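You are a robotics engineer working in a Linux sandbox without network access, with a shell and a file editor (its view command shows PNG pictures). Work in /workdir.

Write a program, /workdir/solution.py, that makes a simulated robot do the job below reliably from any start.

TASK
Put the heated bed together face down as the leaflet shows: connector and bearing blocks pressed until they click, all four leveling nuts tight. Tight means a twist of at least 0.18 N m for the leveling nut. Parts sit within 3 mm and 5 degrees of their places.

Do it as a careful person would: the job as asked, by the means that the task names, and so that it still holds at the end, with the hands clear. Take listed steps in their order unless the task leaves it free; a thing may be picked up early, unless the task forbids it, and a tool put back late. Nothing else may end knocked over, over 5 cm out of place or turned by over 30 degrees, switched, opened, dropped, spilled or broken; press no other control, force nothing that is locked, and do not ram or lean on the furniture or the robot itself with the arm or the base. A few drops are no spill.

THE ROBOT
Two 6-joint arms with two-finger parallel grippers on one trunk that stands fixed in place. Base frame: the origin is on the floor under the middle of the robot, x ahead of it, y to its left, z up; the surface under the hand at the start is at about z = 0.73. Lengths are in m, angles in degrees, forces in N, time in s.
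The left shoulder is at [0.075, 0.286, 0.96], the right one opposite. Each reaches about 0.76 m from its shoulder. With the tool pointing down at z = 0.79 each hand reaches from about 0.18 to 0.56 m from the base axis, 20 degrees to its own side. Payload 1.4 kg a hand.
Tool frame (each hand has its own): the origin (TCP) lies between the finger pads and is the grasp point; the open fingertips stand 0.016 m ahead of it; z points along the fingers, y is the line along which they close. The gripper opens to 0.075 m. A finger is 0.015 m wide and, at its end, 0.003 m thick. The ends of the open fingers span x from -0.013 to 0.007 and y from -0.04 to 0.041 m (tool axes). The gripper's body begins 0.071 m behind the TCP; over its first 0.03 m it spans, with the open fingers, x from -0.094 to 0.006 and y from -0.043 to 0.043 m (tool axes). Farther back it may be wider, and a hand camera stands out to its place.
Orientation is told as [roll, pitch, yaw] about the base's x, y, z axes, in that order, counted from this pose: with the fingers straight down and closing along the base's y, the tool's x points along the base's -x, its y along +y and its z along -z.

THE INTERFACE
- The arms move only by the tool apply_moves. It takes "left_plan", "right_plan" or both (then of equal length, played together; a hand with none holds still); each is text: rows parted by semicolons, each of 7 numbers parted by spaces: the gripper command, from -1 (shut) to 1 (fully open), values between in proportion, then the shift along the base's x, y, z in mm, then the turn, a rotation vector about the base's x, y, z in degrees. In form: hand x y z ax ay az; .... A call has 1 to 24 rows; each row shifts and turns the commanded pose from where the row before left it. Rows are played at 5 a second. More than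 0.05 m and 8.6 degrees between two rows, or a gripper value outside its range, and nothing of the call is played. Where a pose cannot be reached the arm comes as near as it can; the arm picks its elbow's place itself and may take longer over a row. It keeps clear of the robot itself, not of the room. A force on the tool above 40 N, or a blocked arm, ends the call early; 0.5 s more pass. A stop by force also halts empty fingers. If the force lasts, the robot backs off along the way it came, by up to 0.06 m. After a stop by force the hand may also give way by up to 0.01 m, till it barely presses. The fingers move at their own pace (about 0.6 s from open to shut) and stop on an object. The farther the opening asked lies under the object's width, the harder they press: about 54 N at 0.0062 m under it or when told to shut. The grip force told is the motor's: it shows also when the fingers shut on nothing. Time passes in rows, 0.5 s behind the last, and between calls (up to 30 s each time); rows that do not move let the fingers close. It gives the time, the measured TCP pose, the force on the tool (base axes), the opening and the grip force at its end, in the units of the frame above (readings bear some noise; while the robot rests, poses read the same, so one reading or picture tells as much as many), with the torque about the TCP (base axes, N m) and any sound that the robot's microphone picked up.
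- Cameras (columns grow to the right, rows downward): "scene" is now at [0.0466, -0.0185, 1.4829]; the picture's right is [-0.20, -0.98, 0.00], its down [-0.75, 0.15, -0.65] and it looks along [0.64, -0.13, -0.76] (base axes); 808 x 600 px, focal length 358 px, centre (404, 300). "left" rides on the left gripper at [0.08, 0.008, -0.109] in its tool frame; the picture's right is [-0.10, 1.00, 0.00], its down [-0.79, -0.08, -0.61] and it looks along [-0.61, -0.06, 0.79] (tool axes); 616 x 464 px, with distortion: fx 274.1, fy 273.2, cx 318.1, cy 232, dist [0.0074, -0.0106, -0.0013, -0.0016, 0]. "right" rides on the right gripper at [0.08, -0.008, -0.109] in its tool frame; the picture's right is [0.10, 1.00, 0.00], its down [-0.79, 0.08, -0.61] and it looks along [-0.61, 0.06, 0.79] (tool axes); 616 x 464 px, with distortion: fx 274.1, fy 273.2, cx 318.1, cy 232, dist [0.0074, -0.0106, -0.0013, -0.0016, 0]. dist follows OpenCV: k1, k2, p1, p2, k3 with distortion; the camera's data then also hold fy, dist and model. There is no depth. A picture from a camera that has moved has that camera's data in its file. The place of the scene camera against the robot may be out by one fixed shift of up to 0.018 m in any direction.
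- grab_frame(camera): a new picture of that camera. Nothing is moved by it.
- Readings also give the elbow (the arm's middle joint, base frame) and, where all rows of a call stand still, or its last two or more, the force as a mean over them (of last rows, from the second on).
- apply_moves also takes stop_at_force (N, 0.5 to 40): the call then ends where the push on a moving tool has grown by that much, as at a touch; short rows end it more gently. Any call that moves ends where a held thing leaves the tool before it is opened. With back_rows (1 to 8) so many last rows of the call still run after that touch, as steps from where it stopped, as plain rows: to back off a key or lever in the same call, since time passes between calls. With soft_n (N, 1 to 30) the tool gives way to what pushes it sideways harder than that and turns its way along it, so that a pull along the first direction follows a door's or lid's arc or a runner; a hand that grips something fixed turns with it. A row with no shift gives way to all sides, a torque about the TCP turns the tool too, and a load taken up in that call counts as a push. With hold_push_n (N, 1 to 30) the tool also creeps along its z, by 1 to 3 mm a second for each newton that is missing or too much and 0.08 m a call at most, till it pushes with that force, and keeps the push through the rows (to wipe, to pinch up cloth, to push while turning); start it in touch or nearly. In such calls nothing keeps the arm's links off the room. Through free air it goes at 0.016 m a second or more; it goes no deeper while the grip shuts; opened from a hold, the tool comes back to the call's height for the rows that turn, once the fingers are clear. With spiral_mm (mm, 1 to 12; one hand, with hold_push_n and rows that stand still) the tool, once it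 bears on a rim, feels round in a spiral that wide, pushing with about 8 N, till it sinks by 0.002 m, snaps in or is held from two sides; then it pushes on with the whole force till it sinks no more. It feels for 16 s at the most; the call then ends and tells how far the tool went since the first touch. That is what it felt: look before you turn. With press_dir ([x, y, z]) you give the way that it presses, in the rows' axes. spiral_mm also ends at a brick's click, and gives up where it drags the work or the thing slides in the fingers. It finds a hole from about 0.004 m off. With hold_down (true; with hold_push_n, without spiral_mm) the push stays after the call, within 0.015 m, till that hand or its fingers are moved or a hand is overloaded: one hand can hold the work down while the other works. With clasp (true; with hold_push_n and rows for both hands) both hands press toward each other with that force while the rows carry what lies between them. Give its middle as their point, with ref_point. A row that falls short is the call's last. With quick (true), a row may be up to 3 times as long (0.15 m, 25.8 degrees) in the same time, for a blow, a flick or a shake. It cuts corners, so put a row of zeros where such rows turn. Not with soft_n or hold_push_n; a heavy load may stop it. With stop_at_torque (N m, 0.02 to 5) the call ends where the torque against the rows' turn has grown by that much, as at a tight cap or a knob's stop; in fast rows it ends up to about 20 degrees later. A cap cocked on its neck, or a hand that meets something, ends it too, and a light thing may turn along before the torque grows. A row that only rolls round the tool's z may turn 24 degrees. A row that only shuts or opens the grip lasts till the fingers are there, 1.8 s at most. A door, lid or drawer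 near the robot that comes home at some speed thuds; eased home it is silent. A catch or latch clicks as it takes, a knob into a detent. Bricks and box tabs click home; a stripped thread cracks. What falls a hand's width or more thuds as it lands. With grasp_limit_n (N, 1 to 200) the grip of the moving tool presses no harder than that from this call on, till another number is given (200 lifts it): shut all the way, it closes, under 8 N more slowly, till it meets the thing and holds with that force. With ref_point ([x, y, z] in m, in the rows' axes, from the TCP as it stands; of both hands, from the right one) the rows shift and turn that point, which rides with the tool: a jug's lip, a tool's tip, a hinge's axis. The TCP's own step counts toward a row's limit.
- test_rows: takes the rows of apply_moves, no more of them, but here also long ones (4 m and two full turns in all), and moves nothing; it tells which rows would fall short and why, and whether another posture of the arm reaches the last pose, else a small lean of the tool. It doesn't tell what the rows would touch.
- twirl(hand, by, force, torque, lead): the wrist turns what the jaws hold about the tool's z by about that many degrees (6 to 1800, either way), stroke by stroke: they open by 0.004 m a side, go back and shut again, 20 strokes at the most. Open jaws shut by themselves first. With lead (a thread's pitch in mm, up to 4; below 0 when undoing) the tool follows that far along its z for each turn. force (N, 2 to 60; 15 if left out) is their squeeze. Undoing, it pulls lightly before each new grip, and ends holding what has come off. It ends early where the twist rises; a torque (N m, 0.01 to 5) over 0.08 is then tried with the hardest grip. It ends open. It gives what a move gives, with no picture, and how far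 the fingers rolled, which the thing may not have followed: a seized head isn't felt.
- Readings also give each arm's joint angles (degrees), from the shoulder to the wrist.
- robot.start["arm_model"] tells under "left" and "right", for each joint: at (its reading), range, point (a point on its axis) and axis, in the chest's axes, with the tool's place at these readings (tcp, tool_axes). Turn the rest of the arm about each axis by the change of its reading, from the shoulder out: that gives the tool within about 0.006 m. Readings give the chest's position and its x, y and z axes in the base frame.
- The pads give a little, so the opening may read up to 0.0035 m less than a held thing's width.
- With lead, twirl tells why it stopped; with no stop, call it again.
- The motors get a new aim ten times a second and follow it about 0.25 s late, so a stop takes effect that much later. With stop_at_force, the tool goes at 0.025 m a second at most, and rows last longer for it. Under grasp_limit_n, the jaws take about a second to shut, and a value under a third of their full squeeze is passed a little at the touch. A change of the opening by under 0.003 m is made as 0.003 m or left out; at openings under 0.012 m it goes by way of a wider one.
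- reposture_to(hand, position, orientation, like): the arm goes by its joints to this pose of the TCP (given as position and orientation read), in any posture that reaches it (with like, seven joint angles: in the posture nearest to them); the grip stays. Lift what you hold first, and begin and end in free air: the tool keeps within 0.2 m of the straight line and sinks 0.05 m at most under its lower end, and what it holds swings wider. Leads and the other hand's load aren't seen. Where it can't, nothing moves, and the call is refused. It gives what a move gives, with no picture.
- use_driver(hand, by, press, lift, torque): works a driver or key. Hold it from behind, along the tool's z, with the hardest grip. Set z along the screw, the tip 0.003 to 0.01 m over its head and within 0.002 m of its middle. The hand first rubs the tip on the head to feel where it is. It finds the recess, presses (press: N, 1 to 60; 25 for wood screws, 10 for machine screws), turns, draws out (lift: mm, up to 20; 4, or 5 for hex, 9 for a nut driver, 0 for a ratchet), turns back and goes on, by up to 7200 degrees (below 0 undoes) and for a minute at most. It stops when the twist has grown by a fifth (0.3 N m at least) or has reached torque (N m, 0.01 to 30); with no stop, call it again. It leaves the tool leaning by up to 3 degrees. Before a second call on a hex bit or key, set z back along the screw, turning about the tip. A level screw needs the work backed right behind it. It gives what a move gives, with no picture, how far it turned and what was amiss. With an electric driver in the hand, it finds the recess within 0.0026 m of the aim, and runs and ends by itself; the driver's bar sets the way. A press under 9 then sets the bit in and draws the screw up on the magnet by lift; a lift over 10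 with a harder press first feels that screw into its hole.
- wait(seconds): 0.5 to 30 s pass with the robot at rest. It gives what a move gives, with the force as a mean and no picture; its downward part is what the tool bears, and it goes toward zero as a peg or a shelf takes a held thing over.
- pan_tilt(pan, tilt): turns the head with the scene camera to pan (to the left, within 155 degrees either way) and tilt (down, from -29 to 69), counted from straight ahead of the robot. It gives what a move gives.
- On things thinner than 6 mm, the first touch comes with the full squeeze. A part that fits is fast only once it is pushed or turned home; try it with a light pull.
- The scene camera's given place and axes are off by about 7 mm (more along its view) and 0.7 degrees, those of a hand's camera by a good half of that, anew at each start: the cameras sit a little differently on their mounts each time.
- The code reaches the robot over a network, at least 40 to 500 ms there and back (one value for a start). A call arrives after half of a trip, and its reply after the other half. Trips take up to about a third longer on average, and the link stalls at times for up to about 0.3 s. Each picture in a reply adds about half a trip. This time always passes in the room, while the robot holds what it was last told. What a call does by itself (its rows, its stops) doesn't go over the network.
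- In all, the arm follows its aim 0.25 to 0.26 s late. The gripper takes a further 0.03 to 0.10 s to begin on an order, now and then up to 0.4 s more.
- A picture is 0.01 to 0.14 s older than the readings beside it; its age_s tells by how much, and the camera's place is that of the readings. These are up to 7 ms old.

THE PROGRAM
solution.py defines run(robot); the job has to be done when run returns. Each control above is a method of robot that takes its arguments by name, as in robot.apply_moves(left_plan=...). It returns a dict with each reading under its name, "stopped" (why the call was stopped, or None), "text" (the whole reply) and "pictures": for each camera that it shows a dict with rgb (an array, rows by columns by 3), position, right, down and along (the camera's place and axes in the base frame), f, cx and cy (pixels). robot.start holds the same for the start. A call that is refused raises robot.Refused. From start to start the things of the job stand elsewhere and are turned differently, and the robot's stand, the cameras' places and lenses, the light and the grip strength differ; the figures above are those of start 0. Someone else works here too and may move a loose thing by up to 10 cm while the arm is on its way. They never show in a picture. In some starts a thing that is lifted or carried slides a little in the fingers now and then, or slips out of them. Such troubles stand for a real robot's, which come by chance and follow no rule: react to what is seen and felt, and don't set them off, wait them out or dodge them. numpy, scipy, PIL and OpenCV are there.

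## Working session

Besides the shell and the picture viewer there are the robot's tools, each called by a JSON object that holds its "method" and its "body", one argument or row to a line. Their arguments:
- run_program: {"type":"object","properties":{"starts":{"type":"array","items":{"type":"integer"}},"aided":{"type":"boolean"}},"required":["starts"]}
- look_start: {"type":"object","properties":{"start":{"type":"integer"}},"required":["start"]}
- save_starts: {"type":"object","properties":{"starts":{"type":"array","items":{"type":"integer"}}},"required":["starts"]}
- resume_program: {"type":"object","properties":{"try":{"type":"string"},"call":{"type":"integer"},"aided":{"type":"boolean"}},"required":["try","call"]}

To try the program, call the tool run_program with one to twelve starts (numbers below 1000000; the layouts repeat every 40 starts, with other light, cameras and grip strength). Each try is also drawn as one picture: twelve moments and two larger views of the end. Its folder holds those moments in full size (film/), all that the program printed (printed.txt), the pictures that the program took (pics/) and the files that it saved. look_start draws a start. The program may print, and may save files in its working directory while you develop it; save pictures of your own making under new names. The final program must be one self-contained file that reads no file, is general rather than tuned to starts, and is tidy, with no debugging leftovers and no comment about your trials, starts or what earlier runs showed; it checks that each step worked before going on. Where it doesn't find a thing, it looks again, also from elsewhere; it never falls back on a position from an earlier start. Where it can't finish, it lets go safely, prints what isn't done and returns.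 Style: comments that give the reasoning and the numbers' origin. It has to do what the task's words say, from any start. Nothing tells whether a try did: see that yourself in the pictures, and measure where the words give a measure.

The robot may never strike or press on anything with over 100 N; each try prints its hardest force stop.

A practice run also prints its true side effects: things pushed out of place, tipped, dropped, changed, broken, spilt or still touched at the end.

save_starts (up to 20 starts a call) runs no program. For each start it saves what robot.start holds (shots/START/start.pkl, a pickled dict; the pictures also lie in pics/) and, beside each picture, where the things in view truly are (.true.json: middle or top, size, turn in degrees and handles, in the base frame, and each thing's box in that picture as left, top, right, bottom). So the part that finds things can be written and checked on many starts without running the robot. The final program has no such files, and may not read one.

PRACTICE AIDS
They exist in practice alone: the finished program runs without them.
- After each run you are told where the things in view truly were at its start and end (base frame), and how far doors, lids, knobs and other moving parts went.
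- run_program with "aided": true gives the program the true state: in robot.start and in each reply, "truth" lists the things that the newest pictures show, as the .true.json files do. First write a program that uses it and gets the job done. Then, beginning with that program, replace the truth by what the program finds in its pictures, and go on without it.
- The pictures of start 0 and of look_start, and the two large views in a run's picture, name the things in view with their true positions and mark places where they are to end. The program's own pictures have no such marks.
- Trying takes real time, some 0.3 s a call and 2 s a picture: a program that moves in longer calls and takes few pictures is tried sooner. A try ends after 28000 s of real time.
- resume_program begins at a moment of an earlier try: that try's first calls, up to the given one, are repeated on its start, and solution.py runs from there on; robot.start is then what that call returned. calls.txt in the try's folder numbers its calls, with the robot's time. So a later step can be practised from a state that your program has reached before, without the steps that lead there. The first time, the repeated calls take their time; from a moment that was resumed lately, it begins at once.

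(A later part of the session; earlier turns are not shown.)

```bash
cd /workdir; cat src/10_geometry.py src/15_parts.py src/17_camera.py src/20_arm.py
```

```text
import collections
import contextlib
import functools
import itertools
import math
import re

import cv2
import numpy as np
from scipy.spatial import ConvexHull

MM = 1e-3
rad, deg = np.radians, np.degrees
UP = np.array([0.0, 0.0, 1.0])


class Trouble(Exception):
    """A step did not work out; the text says which and why."""


# ---------------------------------------------------------------------------
# Poses. A pose is a 4 x 4 matrix; a small motion is (shift, rotation vector).
# ---------------------------------------------------------------------------

def rot_x(a):
    c, s = math.cos(a), math.sin(a)
    return np.array([[1, 0, 0], [0, c, -s], [0, s, c]])


def rot_y(a):
    c, s = math.cos(a), math.sin(a)
    return np.array([[c, 0, s], [0, 1, 0], [-s, 0, c]])


def rot_z(a):
    c, s = math.cos(a), math.sin(a)
    return np.array([[c, -s, 0], [s, c, 0], [0, 0, 1]])


def rot(vector):
    return cv2.Rodrigues(np.array(vector, float))[0]


def rotvec(R):
    v = 0.5 * np.array([R[2, 1] - R[1, 2], R[0, 2] - R[2, 0], R[1, 0] - R[0, 1]])
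    s, c = norm(v), 0.5 * (R[0, 0] + R[1, 1] + R[2, 2] - 1)
    if s < 1e-4:
        return v if c > 0 else cv2.Rodrigues(np.array(R))[0].ravel()
    return v * (math.atan2(s, c) / s)


def norm(v):
    return math.sqrt(np.dot(v, v))


def unit(v):
    return v / (np.linalg.norm(v, axis=-1, keepdims=True) + 1e-12)


def pose(R=None, p=(0, 0, 0)):
    T = np.eye(4)
    if R is not None:
        T[:3, :3] = R
    T[:3, 3] = p
    return T


def inverse(T):
    return pose(T[:3, :3].T, -T[:3, :3].T @ T[:3, 3])


def apply(T, points):
    return np.asarray(points) @ T[:3, :3].T + T[:3, 3]


def shifted(T, shift):
    T = np.array(T)
    T[..., :3, 3] += shift
    return T


def turned(T, R, centre):
    """T after the rotation R about that point."""
    return pose(R, centre - R @ centre) @ T


def moved(T, step):
    """T after a small motion about its own origin, given in the outer axes."""
    return pose(rot(step[3:]) @ T[:3, :3], T[:3, 3] + step[:3])


def difference(T, start):
    """The motion that takes start to T (the inverse of moved)."""
    return np.concatenate([T[:3, 3] - start[:3, 3], rotvec(T[:3, :3] @ start[:3, :3].T)])


def heading(T):
    return math.atan2(T[1, 0], T[0, 0])


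def angle_between(a, b):
    return math.acos(min(1.0, max(-1.0, np.dot(a, b) / (norm(a) * norm(b)))))


def turn_onto(a, b):
    """The shortest rotation that takes direction a to direction b."""
    return rot(unit(np.cross(a, b)) * angle_between(a, b))


# ---------------------------------------------------------------------------
# Shapes: unions of convex solids, with the edges that a picture shows of them.
# ---------------------------------------------------------------------------

class Shape:
    """All sizes in mm. boxes: (x0, x1, y0, y1, z0, z1); rods: upright cylinders (x, y, r, z0, z1);
    rings and lines: drawn on a face, as (centre, r, axis) and (start, end). step: between edge points."""

    def __init__(self, boxes=(), rods=(), rings=(), lines=(), step=1.5):
        self.rods, self.step = np.array(rods, float).reshape(-1, 5) * MM, step * MM
        circle = np.array([(math.cos(a), math.sin(a)) for a in np.arange(16) * np.pi / 8])
        solids = [list(itertools.product(b[:2], b[2:4], b[4:])) for b in boxes]
        solids += [[(x + r * c, y + r * s, z) for c, s in circle for z in ends] for x, y, r, *ends in rods]
        self.solids = [np.array(s, float) * MM for s in solids]
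        self.corners = np.vstack(self.solids)
        self.centre = 0.5 * (self.corners.min(0) + self.corners.max(0))
        self.radius = np.linalg.norm(self.corners - self.centre, axis=1).max()
        planes = [np.unique(ConvexHull(s).equations.round(7), axis=0) for s in self.solids]
        most = max(map(len, planes))
        self.planes = np.array([p[np.arange(most) % len(p)] for p in planes])
        samples = [self.box_edges(np.reshape(b, (3, 2)) * MM) for b in boxes]
        circles = [((x, y, z), r, 2) for x, y, r, *ends in rods for z in ends] + list(rings)
        samples += [self.circle(np.array(c) * MM, r * MM, axis) for c, r, axis in circles]
        for a, b in np.array(lines) * MM:
            samples += [np.r_[a + unit(b - a) * t, unit(b - a)] for t in self.spread(0, norm(b - a))]
        self.points, self.tangents = np.hsplit(np.vstack(samples), 2)

    def spread(self, a, b):
        n = max(1, int((b - a) / self.step + 0.3))
        return a + (b - a) * (np.arange(n) + 0.5) / n

    def box_edges(self, box):
        """Points and tangents on a box's edges, where the whole shape really has a crease."""
        out = []
        for along in range(3):
            u, v = (along + 1) % 3, (along + 2) % 3
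            for a, b in itertools.product(box[u], box[v]):
                t = self.spread(*box[along])
                rows = np.zeros((len(t), 6))
                rows[:, along], rows[:, u], rows[:, v], rows[:, 3 + along] = t, a, b, 1
                filled = sum(self.distance(rows[:, :3] + 0.2 * MM * (i * np.eye(3)[u] + j * np.eye(3)[v])) < 0
                             for i in (-1, 1) for j in (-1, 1))
                out.append(rows[filled % 2 == 1])
        return np.vstack(out)

    def circle(self, centre, r, axis):
        n = max(14, int(2 * np.pi * r / self.step))
        a = np.arange(n)[:, None] * 2 * np.pi / n
        u, v = np.eye(3)[(axis + 1) % 3], np.eye(3)[(axis + 2) % 3]
        return np.hstack([centre + r * (np.cos(a) * u + np.sin(a) * v), np.cos(a) * v - np.sin(a) * u])

    def edges(self, eye):
        """The fixed edges and the outlines of the rods as seen from eye."""
        points, tangents = [self.points], [self.tangents]
        for x, y, r, z0, z1 in self.rods:
            towards = math.atan2(eye[1] - y, eye[0] - x)
            half = math.acos(min(1.0, r / max(1e-6, math.hypot(eye[0] - x, eye[1] - y))))
            z = self.spread(z0, z1)
            for a in (towards - half, towards + half):
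                points.append(np.c_[np.full(len(z), x + r * math.cos(a)), np.full(len(z), y + r * math.sin(a)), z])
                tangents.append(np.tile(UP, (len(z), 1)))
        return np.vstack(points), np.vstack(tangents)

    def heights(self, points):
        return self.planes[..., :3] @ np.transpose(points) + self.planes[..., 3:]

    def distance(self, points):
        """How far points lie outside the shape (a little less off its corners); below 0 inside."""
        return self.heights(points).max(1).min(0)

    def hides(self, points, eye, grow):
        """Whether the shape, grown by that much, stands between the points and the eye."""
        a, b = self.heights(points) - grow, self.heights([eye]) - grow
        cut = a / np.where(np.abs(a - b) < 1e-12, 1e-12, a - b)
        enters = np.where(a > 0, np.where(b > 0, 2.0, cut), 0.0).max(1)
        leaves = np.where((a <= 0) & (b > 0), cut, 1.0).min(1)
        return (enters < leaves).any(0)


# ---------------------------------------------------------------------------
# The things of the job, in mm, measured by fitting edges in close-up pictures.
# A part's origin is under its middle (the relief's: under its stud hole), as it
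# stands in the assembly. The plate's origin is the middle of its upper face,
# with the socket towards +y. The board's +y points away from the robot.
# ---------------------------------------------------------------------------

# Heights are counted from the plate, which the cameras measure best; the table is "at about 0.73".
TABLE_Z, BOARD_Z, PLATE_Z = 0.730, 0.742, 0.748
STUDS = [(-55, 55), (55, 55), (55, -55), (-55, -55)]
SOCKET = (5, 60)
BOARD = Shape([(-350, 350, -150, 150, -12, 0)], step=20)
BOARD_HALF = BOARD.corners[:, :2].max(0)
PLATE = Shape([(-75, 75, -75, 75, -6, 0), (-5.4, 15.4, 53.1, 66.9, 0, 7)],
              [(x, y, 2.7, 0, 31) for x, y in STUDS] + [(-32, 55, 2.5, 0, 7)], step=4)
# The leaflet leans back from a foot 60 mm behind the board.
LEAFLET = Shape([(-350, 350, 200, 400, -12, 80), (-350, 350, 240, 400, -12, 260)], step=100)
# The two rails on which the carriage waits, in its axes.
RAILS = Shape([(x - 5, x + 5, -32, 32, -9, -0.5) for x in (-29, 29)], step=20)


class Kind:
    """A kind of part. rests: the ways it can lie, as turns from upright. period: the turn about its upright
    after which it looks the same, 0 if it is round. spot: its radius as a spot of colour on the table.
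    holds: where it can be pinched: the turn of the closing line from its y, its width there, and points in
    the middle between the pads, each with a cost for being a poorer one."""

    def __init__(self, name, count, shape, rests, period, spot, holds):
        self.name, self.count, self.shape, self.period, self.spot = name, count, shape, rad(period), spot * MM
        self.rests, self.holds = [rot(rad(r)) for r in rests], holds


def spacer_shape(height):
    return Shape(rods=[(0, 0, 8, 0, height)], rings=[((0, 0, z), 2.8, 2) for z in (0, height)])


UPRIGHT, OVER, ON_X, ON_Y = (0, 0, 0), (180, 0, 0), (0, 90, 0), (90, 0, 0)
RELIEF = Kind("strain relief", 1,
              Shape([(-9, 32, -8, 8, 0, 4.8), (13.6, 30.5, 8, 38, 0, 4), (13.6, 16, 8, 38, 0, 13),
                     (28.1, 30.5, 8, 38, 0, 13)],
                    rings=[((x, 0, z), 2.8, 2) for x in (0, 23) for z in (0, 4.8)], step=2),
              [UPRIGHT, (0, 100, 0), (153, 0, 0), OVER, ON_Y, (-90, 0, 0)], 360, 18,
              [(90, 16.9, {(22, 17, 8): 0, (22, 23, 8): 0.3, (22, 30, 7): 1}),
               (0, 16, {(-2, 0, 5): 0.5, (2, 0, 5): 0.5})])
CONNECTOR = Kind("connector", 1,
                 Shape([(-9, 9, -6, 6, 7, 20), (-8, 8, -4.5, 4.5, 0, 7)],
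                       rings=[((x, 0, 20), 1.8, 2) for x in (-4.2, 4.2)], step=1.3),
                 [UPRIGHT, OVER, ON_X, ON_Y], 180, 11,
                 [(0, 12, {(0, 0, 15): 0}), (90, 18, {(0, 0, 15): 0, (0, -2.5, 14): 0.4, (0, 2.5, 14): 0.4})])
SHORT_SPACER = Kind("short spacer", 1, spacer_shape(13), [UPRIGHT, ON_Y], 0, 9, [(0, 16, {(0, 0, 7.5): 0})])
TALL_SPACER = Kind("tall spacer", 3, spacer_shape(18), [UPRIGHT, ON_Y], 0, 10,
                   [(0, 16, {(0, 0, 9): 0, (0, 0, 12): 0.1})])
CARRIAGE = Kind("carriage", 1,
                Shape([(44, 66, -66, 66, 0, 4), (-66, -44, -66, 66, 0, 4), (-44, 44, -22, 22, 0, 4)],
                      [(x, y, 2, 4, 10) for x in (-22, 22) for y in (-10, 10)],
                      [((x, y, 4), 2.9, 2) for x, y in STUDS], step=4),
                [UPRIGHT], 180, 0,
                [(0, 44, {(0, 0, 3): 0}), (90, 22, {(x, y, 3): 1.5 for x in (-55, 55) for y in (-42, 42)})])
SEAM = [(13, 16, 6), (-13, 16, 6), (-13, -16, 6), (13, -16, 6)]
BLOCK = Kind("bearing block", 2,
             Shape([(-13, 13, -16, 16, 0, 25)], rings=[((0, y, 16), r, 1) for y in (-16.4, 16.4) for r in (4, 7.5)],
                   lines=list(zip(SEAM, SEAM[1:] + SEAM[:1])), step=2),
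             [UPRIGHT, OVER, ON_X, ON_Y], 180, 17, [(0, 32, {(0, 0, 14): 0}), (90, 26, {(0, 0, 14): 0})])
NUT = Kind("leveling nut", 4,
           Shape(rods=[(0, 0, 19, 3, 12.4), (0, 0, 7, 0, 3)], rings=[((0, 0, 12.6), r, 2) for r in (2.5, 4.9)], step=2),
           [UPRIGHT, OVER, ON_Y], 0, 19, [(0, 38, {(0, 0, 7.7): 0, (0, 0, 9.5): 0.4})])
KINDS = (RELIEF, CONNECTOR, SHORT_SPACER, TALL_SPACER, CARRIAGE, BLOCK, NUT)


class Part:
    def __init__(self, kind, T):
        self.kind, self.pose = kind, T
        self.raised, self.tight = 0.0, False  # of a nut: how high it still is on its thread, and whether it is tight

    @property
    def centre(self):
        return apply(self.pose, self.kind.shape.centre)


def lowest(kind, T):
    return apply(T, kind.shape.corners)[:, 2].min()


def highest(kind, T):
    return apply(T, kind.shape.corners)[:, 2].max()


def finger(opening, side):
    """The corners of one finger, in mm: 3 mm thick at its tip, 26 mm at its root on the camera's side."""
    return np.array([(x, side * (opening / MM / 2 + y), z) for x, z, thick in
                     ((6.5, 16, 3), (-7, 16, 3), (6.5, -58, 26), (-94, -58, 9)) for y in (0, thick)])


@functools.lru_cache(None)
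def gripper_points(opening_mm):
    """Points on the skin of the hand, close together near the fingertips; and for each, how far it has to keep
    from things beside it and below it. That grows by 4 in 100 from the tips, for a lean of 2 degrees, and
    beyond the fingers also makes up for the gaps between the points."""
    points = []
    for side in (1, -1):
        corners = finger(opening_mm * MM, side)
        for z in (16, 13, 10, 6, 2, -3, -9, -16, -24, -34, -46, -58):
            share = (16 - z) / 74
            near = corners[0:2] + share * (corners[4:6] - corners[0:2])
            far = corners[2:4] + share * (corners[6:8] - corners[2:4])
            points += [a + t * (b - a) for a, b in zip(near, far) for t in np.linspace(0, 1, 3 + int(6 * share))]
    on_fingers = len(points)
    points += itertools.product(np.linspace(-94, 6, 5), np.linspace(-45, 45, 4), (-62, -101))  # body
    points += itertools.product((-76, -12), (-32, 32), (-140, -200))                           # wrist
    camera = rot_y(rad(-38))  # a 30 mm cube behind the lens, which sits 8 mm to one side or the other
    points += [camera @ p + (80, 0, -109) for p in itertools.product((-16, 16), (-25, 0, 25), (1, -32))]
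    points = np.array(points, float)
    lean = 0.04 * np.maximum(np.hypot(points[:, 0], points[:, 2] - 16) - 7, 0)
    beyond = np.arange(len(points)) >= on_fingers
    return points * MM, (lean + 8 * beyond) * MM, (1.2 + lean + 2 * beyond) * MM


# ---------------------------------------------------------------------------
# Pictures.
# ---------------------------------------------------------------------------

def sample(image, pixels, smooth=cv2.INTER_LINEAR):
    """The image's values at an array of pixels of any shape."""
    flat = np.asarray(pixels, np.float32).reshape(-1, 2)
    padded = np.resize(flat, (len(flat) // 1024 + 1, 1024, 2)) if len(flat) > 1024 else flat[None]
    if not len(flat):
        return np.zeros(np.shape(pixels)[:-1] + image.shape[2:], image.dtype)
    values = cv2.remap(image, padded, None, smooth, borderMode=cv2.BORDER_REPLICATE)
    return values.reshape((-1,) + image.shape[2:])[:len(flat)].reshape(np.shape(pixels)[:-1] + image.shape[2:])


def blurred(image, sigma):
    return cv2.GaussianBlur(image, (0, 0), sigma)


def ramp(value, zero, one):
    return np.clip((value - zero) / (one - zero), 0, 1)


class View:
    """A picture, its lens, and the camera's pose (x right, y down, z along the view)."""

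    def __init__(self, picture):
        self.picture = np.asarray(picture["rgb"], np.uint8)
        self.focal = np.array([picture["f"], picture.get("fy", picture["f"])])
        self.centre = np.array([picture["cx"], picture["cy"]]) - 0.5  # pixel 0 is centred on 0.5 there
        self.distortion = picture.get("dist", (0, 0, 0, 0, 0))
        u, _, v = np.linalg.svd(np.array([picture["right"], picture["down"], picture["along"]]).T)
        self.pose = pose(u @ v, picture["position"])
< truncated lines 338-441 >
...st])


def jacobian(side, q):
    T, axes, points = chain(side, q)
    return np.vstack([np.cross(axes, T[:3, 3] - points).T, axes.T])


def joints_for(side, T):
    """The joints that give a pose, or each of an array of poses, elbow up; not numbers where it is too far away."""
    x, y, z = (T[..., :3, 3] - T[..., :3, :3] @ WRIST_TO_TCP - ARM_BASE[side]).T
    swing, R = np.arctan2(y, x), (T[..., :3, :3] @ POINTING_DOWN).T
    ahead, across = np.cos(swing) * R[:, 0] + np.sin(swing) * R[:, 1], np.cos(swing) * R[:, 1] - np.sin(swing) * R[:, 0]
    pitch, lean = np.arctan2(ahead[2], R[2, 2]), -np.arcsin(np.clip(across[2], -1, 1))
    r, z = np.hypot(x, y) - SHOULDER_OUT + WRIST_LINK * np.sin(pitch), z + WRIST_LINK * np.cos(pitch)
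    c = (r * r + z * z - UPPER_ARM ** 2 - FOREARM ** 2) / (2 * UPPER_ARM * FOREARM)
    bend = np.arccos(np.where(np.abs(c) <= 1, c, np.nan))
    shoulder = np.arctan2(r, z) - np.arctan2(FOREARM * np.sin(bend), UPPER_ARM + FOREARM * c)
    elbow = bend + ELBOW_BEND
    return np.array([swing, shoulder, elbow, pitch + np.pi - shoulder - elbow, lean, np.arctan2(*across[:2])]).T


def weight_torques(side, q):
    """The torque that the arm's own weight puts on each joint."""
    T, axes, points = chain(side, q)
    centres = [*(points[1:4] + points[2:5]) / 2, points[4], points[4] + T[:3, :3] @ (0.01, 0, 0.07)]
    torques = np.zeros(6)
    for last, (mass, centre) in enumerate(zip(LINK_MASSES, centres), 2):
        arm = centre - points[:last]
        torques[:last] += 9.81 * mass * (arm[:, 0] * axes[:last, 1] - arm[:, 1] * axes[:last, 0])
    return torques


def read_tool(side, reply):
    roll, pitch, yaw = rad(reply[side + "_orientation"])
    return pose(rot_z(yaw) @ rot_y(pitch) @ rot_x(roll) @ POINTING_DOWN, reply[side + "_position"])


def read_joints(side, reply):
    """Joints and pose are both told rounded (0.1 degree, 0.1 mm); together they tell the joints finer."""
    j, sign = rad(reply[side + "_joint angles"]), 1 if side == "right" else -1
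    q = np.array([sign * j[0], j[1], j[3], j[4], -sign * (j[5] - np.pi / 2), -sign * j[6]])
    weight = np.array([rad(0.04) / (0.1 * MM)] * 3 + [0.8] * 3)
    J, gap = jacobian(side, q) * weight[:, None], difference(read_tool(side, reply), chain(side, q)[0]) * weight
    return q + np.linalg.solve(J.T @ J + np.eye(6), J.T @ gap)


# The links are not quite where the motors tell. What is unknown about that, as one vector for each arm:
OFFSET, SAG, PLAY, STAND, MOUNT = (slice(i, i + 6) for i in range(0, 30, 6))
ARM_GUESS = np.concatenate([np.zeros(6),                                # each joint's zero
                            rad([0, 0.04, 0.04, 0.28, 0.8, 0]),         # its sag for 1 N m
                            rad([0.18, 0.07, 0.02, 0.02, 0.08, 0.03]),  # half its play
                            rad([0, 0, 0, 0, -0.8, 0]),                 # how the robot stands
                            np.zeros(6)])                               # how the camera sits
ARM_DOUBT = np.concatenate([rad([0.8, 0.8, 0.8, 2.5, 2.5, 2.5]),
                            rad([1e-4, 0.02, 0.03, 0.1, 0.3, 1e-4]),
                            rad([0.08, 0.05, 0.04, 0.04, 0.06, 0.04]),
                            [5 * MM, 5 * MM, 10 * MM], rad([0.4, 0.6, 1e-3]),
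                            [3 * MM, 3 * MM, 6 * MM], rad([0.4, 0.4, 0.4])])

# Dry friction, per joint: by LAG a moving joint trails its command when it comes to rest. A joint at
# rest does not follow small commands at all, but a pulse of one row moves it by
# PULSE_GAIN * (height - PULSE_FLOOR), give or take PULSE_SCATTER. That allows steps of half a mm.
LAG = rad([0.25, 1.3, 0.9, 0.8, 0.5, 0.6])
STIFFNESS = np.array([80, 80, 80, 10, 10, 10])  # N m for each radian between command and joint
PULSE_FLOOR = rad([0.8, 2.45, 1.6, 1.1, 0.9, 1.0])
PULSE_GAIN = np.array([0.4, 0.55, 0.5, 0.36, 0.32, 0.33])
PULSE_SCATTER = rad([0.1, 0.11, 0.25, 0.09, 0.04, 0.08])


def quietest_step(J, miss):
    """The step against this miss by those joints that promise the least error: each one that is moved adds its
    scatter, and a small lean of the tool is a good price for a quiet wrist joint doing a big one's work."""
    levers, best = (J * J).sum(0), (np.inf, None)
    for used in (list(c) for n in range(1, 6) for c in itertools.combinations((0, 2, 3, 4, 5), n)):
        step = np.zeros(6)
        step[used] = np.linalg.solve(J[:, used].T @ J[:, used] + np.diag(0.02 * levers[used]), J[:, used].T @ miss)
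        error = ((miss - J @ step) ** 2).sum() + (levers * (PULSE_SCATTER ** 2 + 0.04 * step ** 2))[used].sum()
        best = min(best, (error, step), key=lambda b: b[0])
    return best[1]


class Arm:
    """One arm: its readings, its command, and what is known about where it truly is."""

    def __init__(self, robot, side):
        self.robot, self.side, self.errors = robot, side, ARM_GUESS.copy()
        self.reply = robot.start
        self.q, self.slack = read_joints(side, robot.start), np.zeros(6)
        self.command, self.grip = read_tool(side, robot.start), 1.0
        self.mount = inverse(self.command) @ View(robot.start["pictures"][side]).pose
        # Each for turning back and forth, as they differ; both are learnt on the way.
        self.lag, self.floor = np.array([LAG, LAG]), np.array([PULSE_FLOOR, PULSE_FLOOR])
        self.sounds, self.calibrated, self.adrift = [], False, False

    def reading(self, name):
        return self.reply[f"{self.side}_{name}"]

    @property
    def opening(self):
        return self.reading("opening")

    def state(self, q=None):
        """All that the true pose depends on besides the errors."""
        q = self.q if q is None else q
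        return q, weight_torques(self.side, q), self.slack

    def stand(self, errors):
        return moved(pose(p=ARM_BASE[self.side]), errors[STAND]) @ pose(p=-ARM_BASE[self.side])

    def tool(self, state=None, errors=None):
        """Where the tool truly is."""
        q, torques, slack = state or self.state()
        e = self.errors if errors is None else errors
        return self.stand(e) @ chain(self.side, q + e[OFFSET] + e[SAG] * torques - e[PLAY] * slack)[0]

    def camera(self, state=None, errors=None):
        e = self.errors if errors is None else errors
        return self.tool(state, e) @ self.mount @ moved(np.eye(4), e[MOUNT])

    def joints(self, T):
        """The readings at which the tool is truly at T, sag and play aside. T may be an array of poses."""
        return joints_for(self.side, inverse(self.stand(self.errors)) @ T) - self.errors[OFFSET]

    def solve(self, T, spare=0.0):
        """The readings at which the tool is truly at T, play aside; None if that is out of reach."""
        q = self.joints(T)
        if not ((q > JOINT_LOW + spare) & (q < JOINT_HIGH - spare)).all():
            return None
        return q - self.errors[SAG] * weight_torques(self.side, q)

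    def reach(self, T):
        q = self.solve(T, -RESERVE)
        if q is None:
            raise Trouble(f"the {self.side} hand does not reach {T[:3, 3].round(2)}")
        return q

    def note(self, reply, way=()):
        """Takes a reply in. way: the joints passed, which tell on which side of its play each joint ends."""
        q = read_joints(self.side, reply)
        play = np.maximum(self.errors[PLAY], rad(0.01))
        for step in np.diff([self.q, *way, q], axis=0):
            self.slack = np.clip(self.slack + step / play, -1, 1)
        self.q, self.reply = q, reply
        self.sounds += re.findall("snap|click|pop|crack", " ".join(re.findall("heard:.*", reply["text"])))

    def play(self, commands, way=(), **options):
        """Plays joint commands as rows. True if all ran; else the command is set anew where the arm is."""
        rows = []
        for q in commands:
            T = chain(self.side, q)[0]
            step = difference(T, self.command)
            parts = int(max(norm(step[:3]) / 0.049, norm(step[3:]) / rad(8.5))) + 1
            rows += [np.r_[self.grip, step[:3] / MM / parts, deg(step[3:]) / parts]] * parts
            self.command = T
        for first in range(0, len(rows), 24):
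            plan = ";".join(" ".join(f"{v:.5f}" for v in row) for row in rows[first:first + 24])
            reply = self.robot.apply_moves(**{self.side + "_plan": plan}, **options)
            self.note(reply, way if first + 24 >= len(rows) and not reply["stopped"] else ())
            if reply["stopped"]:
                self.command, self.adrift = read_tool(self.side, reply), True
                return False
        return True

    def anchor(self, q):
        """Rows are steps from the robot's own command, which it shifts after a stop or a row that fell short.
        Only reposture_to sets it outright. For free air."""
        self.command = chain(self.side, q)[0]
        R = self.command[:3, :3] @ POINTING_DOWN
        angles = deg([math.atan2(R[2, 1], R[2, 2]), -math.asin(R[2, 0]), heading(R)])
        self.note(self.robot.reposture_to(hand=self.side, position=self.command[:3, 3].tolist(),
                                          orientation=angles.tolist()))
        self.adrift = False

    def trailing(self, lead):
        """By how much the joints trail when they move forth (1) or back (-1)."""
        return lead * np.where(lead > 0, self.lag[1], self.lag[0])

    def glide(self, way, free=False, **options):
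        """Runs through these joints, one a row. The commands lead by the lag, so that the arm keeps to the way.
        free: nothing is touched, so what the joints fall short by tells their lag."""
        way = np.array([*way, way[-1]])
        lead, run, commands = np.zeros(6), np.zeros(6), []
        for step, q in zip(np.diff([self.q, *way], axis=0), way):
            lead, run = np.clip(lead + step / rad(0.25), -1, 1), np.where(run * step < 0, 0, run) + step
            commands.append(q + self.trailing(lead))
        done = self.play(commands, way[:-3], **options)
        short = (way[-1] - self.q) * np.sign(run)
        if done and free and not self.adrift and np.abs(short).max() < rad(1.5):
            learnt = (run > 0).astype(int), np.arange(6)
            self.lag[learnt] = np.clip(self.lag[learnt] + 0.3 * short * (np.abs(run) > rad(1.5)), 0, 2.5 * LAG)
        P('glide', self.side, done, free, deg(short), deg(run), file='glides')  #D
        return done

    def pulse(self, step):
        """Moves the joints by about that step (2 degrees at most) and leaves the motors without strain."""
        start, slack, up, active = self.q, self.slack, (step > 0).astype(int), step != 0
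        floor = self.floor[up, np.arange(6)]
        if not self.play([start, start + np.sign(step) * floor + step / PULSE_GAIN, start]):
            return False
        self.slack = np.where(active, self.slack, slack)  # what the other joints' readings did is noise
        # Friction differs with posture and load, so the floor is set right by what came of the pulse.
        done = (self.q - start) * np.sign(step)
        short = np.where(done < rad(0.03), np.maximum(np.abs(step), rad(0.15)), np.abs(step) - done) / PULSE_GAIN
        trust = 0.4 / (1 + np.abs(step) / rad(0.5))
        self.floor[up, np.arange(6)] = np.clip(floor + active * trust * short, 0.4 * PULSE_FLOOR, 2.4 * PULSE_FLOOR)
        return True

    def levers(self, point):
        """How each joint moves a point given in the tool's axes."""
        J = jacobian(self.side, self.q)
        J[:3] += np.cross(J[3:].T, self.tool()[:3, :3] @ point).T
        return J

    def gap(self, T, point):
        """The motion from where the tool is to T, as that of a point given in the tool's axes."""
        return difference(T @ pose(p=point), self.tool() @ pose(p=point))

    def aim(self, T, point, within, heights, pulses=8):
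        """Pulses the tool to a place between these heights over T, from which the shoulder alone brings it to T.
        A single joint's way is the only one that friction cannot bend. within: the allowed miss across, in
        lean and in turn. Pulses cannot take a lean out; they are only kept from adding much to it."""
        scale = np.array(within)[[0, 0, 0, 1, 1, 2]]
        for _ in range(pulses):
            J, gap = self.levers(point), self.gap(T, point)
            lowered = (np.eye(6) - np.outer(J[:, 1], np.eye(6)[2]) / J[2, 1]) / scale[:, None]
            miss, step = lowered @ gap, np.zeros(6)
            if max(norm(miss[:2]), abs(miss[5])) > 1:
                miss[3:5] /= max(1.0, norm(miss[3:5]))
                step = quietest_step(lowered @ J, miss)
                step += np.maximum(self.errors[PLAY], 0) * (np.sign(step) - self.slack) * (step != 0)
            height = J[2] @ step - gap[2]
            if not heights[0] < height < heights[1]:
                step[1] = (np.mean(heights) - height) / J[2, 1]
            P('aim', _, mmdeg(lowered @ gap * scale), 'h', -gap[2] * 1e3, 'step', (100 * deg(step)).round(), file='pulses')  #D
            if not step.any() or not self.pulse(step * min(1.0, rad(2) / np.abs(step).max())):
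                return

    def lower(self, depth, point):
        """Lets the shoulder alone take the point down by that much, 4 mm a row, or press with 0.4 N for each mm
        left. On a short way one row goes further, to break the joint loose. Gives the last command."""
        shoulder, turn = np.eye(6)[1], -depth / self.levers(point)[2, 1]
        start, n = self.q + shoulder * self.lag[1, 1], int(abs(depth) / (4 * MM)) + 1
        self.play([start + shoulder * t for t in (*np.arange(1, n) * turn / n, max(turn, LAG[1]), turn, turn)])
        return start + shoulder * turn

    def wobble(self, command, size, twist):
        """The soft wrist joints strain round in a circle about the command, twice. A part that bears on the
        flank of a round tip slides downhill more easily than uphill, so this works it onto the peg."""
        turns = np.arange(12) * np.pi / 3
        sway = np.c_[np.zeros((12, 3)), np.cos(turns), np.sin(turns), np.sin(turns / 2)]
        swaying = command + sway * (LAG + (0, 0, 0, size, 0.7 * size, twist))
        self.play([*swaying, command + np.eye(6)[5] * LAG[5], command])

    def spring(self, force, point):
        """How far each joint's command has to be ahead for its spring to bear its share of a force at the point."""
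        return force @ self.levers(point)[:3] / STIFFNESS

    def strain(self, force, point):
        """The same for a joint at rest, whose friction has to be overcome as well."""
        ahead = self.spring(force, point)
        return ahead + self.trailing(np.clip(ahead / LAG, -1, 1))

    def set_opening(self, opening, squeeze=None):
        """Works the fingers while the arm stands still; four rows, as they take 0.6 s and may begin late."""
        self.grip = float(np.clip(2 * opening / FULL_OPENING - 1, -1, 1))
        self.play([self.q] * 4, **({"grasp_limit_n": squeeze} if squeeze else {}))
```

```bash
cd /workdir; sed -n 28,105p src/17_camera.py; sed -n 1,40p src/20_arm.py
```

```text
    def __init__(self, picture):
        self.picture = np.asarray(picture["rgb"], np.uint8)
        self.focal = np.array([picture["f"], picture.get("fy", picture["f"])])
        self.centre = np.array([picture["cx"], picture["cy"]]) - 0.5  # pixel 0 is centred on 0.5 there
        self.distortion = picture.get("dist", (0, 0, 0, 0, 0))
        u, _, v = np.linalg.svd(np.array([picture["right"], picture["down"], picture["along"]]).T)
        self.pose = pose(u @ v, picture["position"])
        self.free = np.zeros(self.picture.shape[:2], np.uint8)  # 1 where neither border nor finger is
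        self.free[3:-3, 3:-3] = 1

    @property
    @functools.lru_cache(3)  # keeping these for every picture would take a great deal of memory
    def rgb(self):
        return self.picture.astype(np.float32)

    @property
    def eye(self):
        return self.pose[:3, 3]

    def lens(self, local):
        """Pixels of points given in the camera's axes. Points far off to the side stay outside the picture."""
        depth = np.maximum(local[..., 2], 1e-4)
        x, y = np.clip(local[..., 0] / depth, -1.7, 1.7), np.clip(local[..., 1] / depth, -1.7, 1.7)
        k1, k2, p1, p2, k3 = self.distortion
        rr = x * x + y * y
        k = 1 + rr * (k1 + rr * (k2 + rr * k3))
        return np.stack([x * k + 2 * p1 * x * y + p2 * (rr + 2 * x * x),
                         y * k + 2 * p2 * x * y + p1 * (rr + 2 * y * y)], -1) * self.focal + self.centre

    def project(self, points):
        return self.lens((np.asarray(points) - self.eye) @ self.pose[:3, :3])

    def shows(self, pixels):
        return sample(self.free, pixels, cv2.INTER_NEAREST) > 0

    def pixel_size(self, point):
        return norm(point - self.eye) / self.focal[0]

    def cover(self, points, margin):
        """Marks the outline of a convex solid, with a margin in pixels, as hiding what is behind it."""
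        hull = cv2.convexHull(self.project(points).round().astype(np.int32))
        cv2.fillConvexPoly(self.free, hull, 0)
        cv2.polylines(self.free, [hull], True, 0, 2 * margin + 1)

    def greenness(self):
        """About 0.2 to 0.5 on the board, about 0 on all that is black, grey or white."""
        r, g, b = cv2.split(blurred(self.rgb, 0.8))
        return (g - np.maximum(r, b)) / (g + 10)

    @property
    @functools.lru_cache(3)
    def colours(self):
        """log(red / green), log(blue / green) and log(brightness), each less the board's own, which takes
        out the colour cast and the exposure. Grey comes to lie at 0.45, 0.22."""
        r, g, b = cv2.split(np.log(blurred(self.rgb, 0.7) + 5))
        channels, board = (r - g, b - g, np.maximum(np.maximum(r, g), b)), self.greenness() > 0.12
        if board.sum() < 500:
            return channels[0] + 0.45, channels[1] + 0.22, channels[2] - math.log(120)
        # The cutting mat is darker and less red than the board, hence a little above the median.
        return [c - np.float32(np.percentile(c[board][::7], share)) for c, share in zip(channels, (60, 55, 60))]

    def tint(self, kind, shade=0.0):
        """For each pixel, 0 to 1: how far it has this kind's colour. shade: what white counts that is in the shade."""
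        red, blue, light = self.colours
        if kind is RELIEF:
            return ramp(blue - 0.3 * red, 0.3, 0.6)
        if kind is SHORT_SPACER:
            return ramp(red, 0.85, 1.3) * ramp(blue + 0.15 * red, -0.2, 0.1)
        if kind is TALL_SPACER:
            return ramp(red, 0.45, 0.75) * ramp(blue + 0.15 * red, -0.08, -0.35)
        if kind is BLOCK:
            return ramp(blue - 0.15 * red, -0.1, -0.22) * ramp(red, 0.35, 0.15)
        grey = ramp(red, 0.15, 0.32) * ramp(red, 1.0, 0.75) * ramp(blue, 0.6, 0.42)
        if kind is NUT:
            return grey * ramp(light, 0.25, -0.25)
        if kind is CARRIAGE:
            return grey * ramp(light, -0.6, -0.3)
        return grey * ramp(blue, -0.05, 0.08) * np.maximum(ramp(light, 0.0, 0.4), shade * ramp(light, -1.2, -0.8))


# ---------------------------------------------------------------------------
# The arm. Sizes and ranges are those of robot.start["arm_model"]. The six joints
# are: swing, shoulder, elbow, wrist pitch, wrist side and roll.
# ---------------------------------------------------------------------------

SIDES = ("left", "right")
ARM_BASE = {"left": np.array([0.06, 0.3, 0.96]), "right": np.array([0.06, -0.3, 0.96])}
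SHOULDER_OUT, UPPER_ARM, WRIST_LINK = 0.02, 0.264, 0.074
FOREARM, ELBOW_BEND = math.hypot(0.245, 0.06), math.atan2(0.06, 0.245)
WRIST_TO_TCP = np.array([0.044, 0.0, 0.1663])
POINTING_DOWN = np.diag([-1.0, 1.0, -1.0])
# The ranges less some 5 degrees, which commands need to overcome friction; the elbow
# also keeps 18 degrees from being straight, where a pose no longer tells the joints.
JOINT_LOW, JOINT_HIGH = rad([-140, -80, 32, -82, -82, -113]), rad([140, 112, 165, 82, 82, 113])
LINK_MASSES = (1.47, 0.98, 0.47, 0.4, 0.75)  # kg, typical of such an arm; only their ratios matter
RESERVE = rad([3, 3, 12, 4, 4, 4])  # how far corrections may go beyond the ranges that are planned with
FULL_OPENING = 75 * MM


def chain(side, q):
    """The tool's pose, and each joint's axis and a point on it."""
    swing = rot_z(q[0])
    shoulder = ARM_BASE[side] + swing[:, 0] * SHOULDER_OUT
    elbow = shoulder + (swing @ rot_y(q[1]))[:, 2] * UPPER_ARM
    pitch = elbow + (swing @ rot_y(q[1] + q[2] - ELBOW_BEND))[:, 2] * FOREARM
    pitched = swing @ rot_y(q[1] + q[2] + q[3] - np.pi)
    wrist = pitch - pitched[:, 2] * WRIST_LINK
    leaned = pitched @ rot_x(q[4])
    R = leaned @ rot_z(q[5]) @ POINTING_DOWN
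    axes = np.array([UP, swing[:, 1], swing[:, 1], swing[:, 1], pitched[:, 0], leaned[:, 2]])
    return pose(R, wrist + R @ WRIST_TO_TCP), axes, np.array([ARM_BASE[side], shoulder, elbow, pitch, wrist, wrist])


def jacobian(side, q):
    T, axes, points = chain(side, q)
    return np.vstack([np.cross(axes, T[:3, 3] - points).T, axes.T])
```

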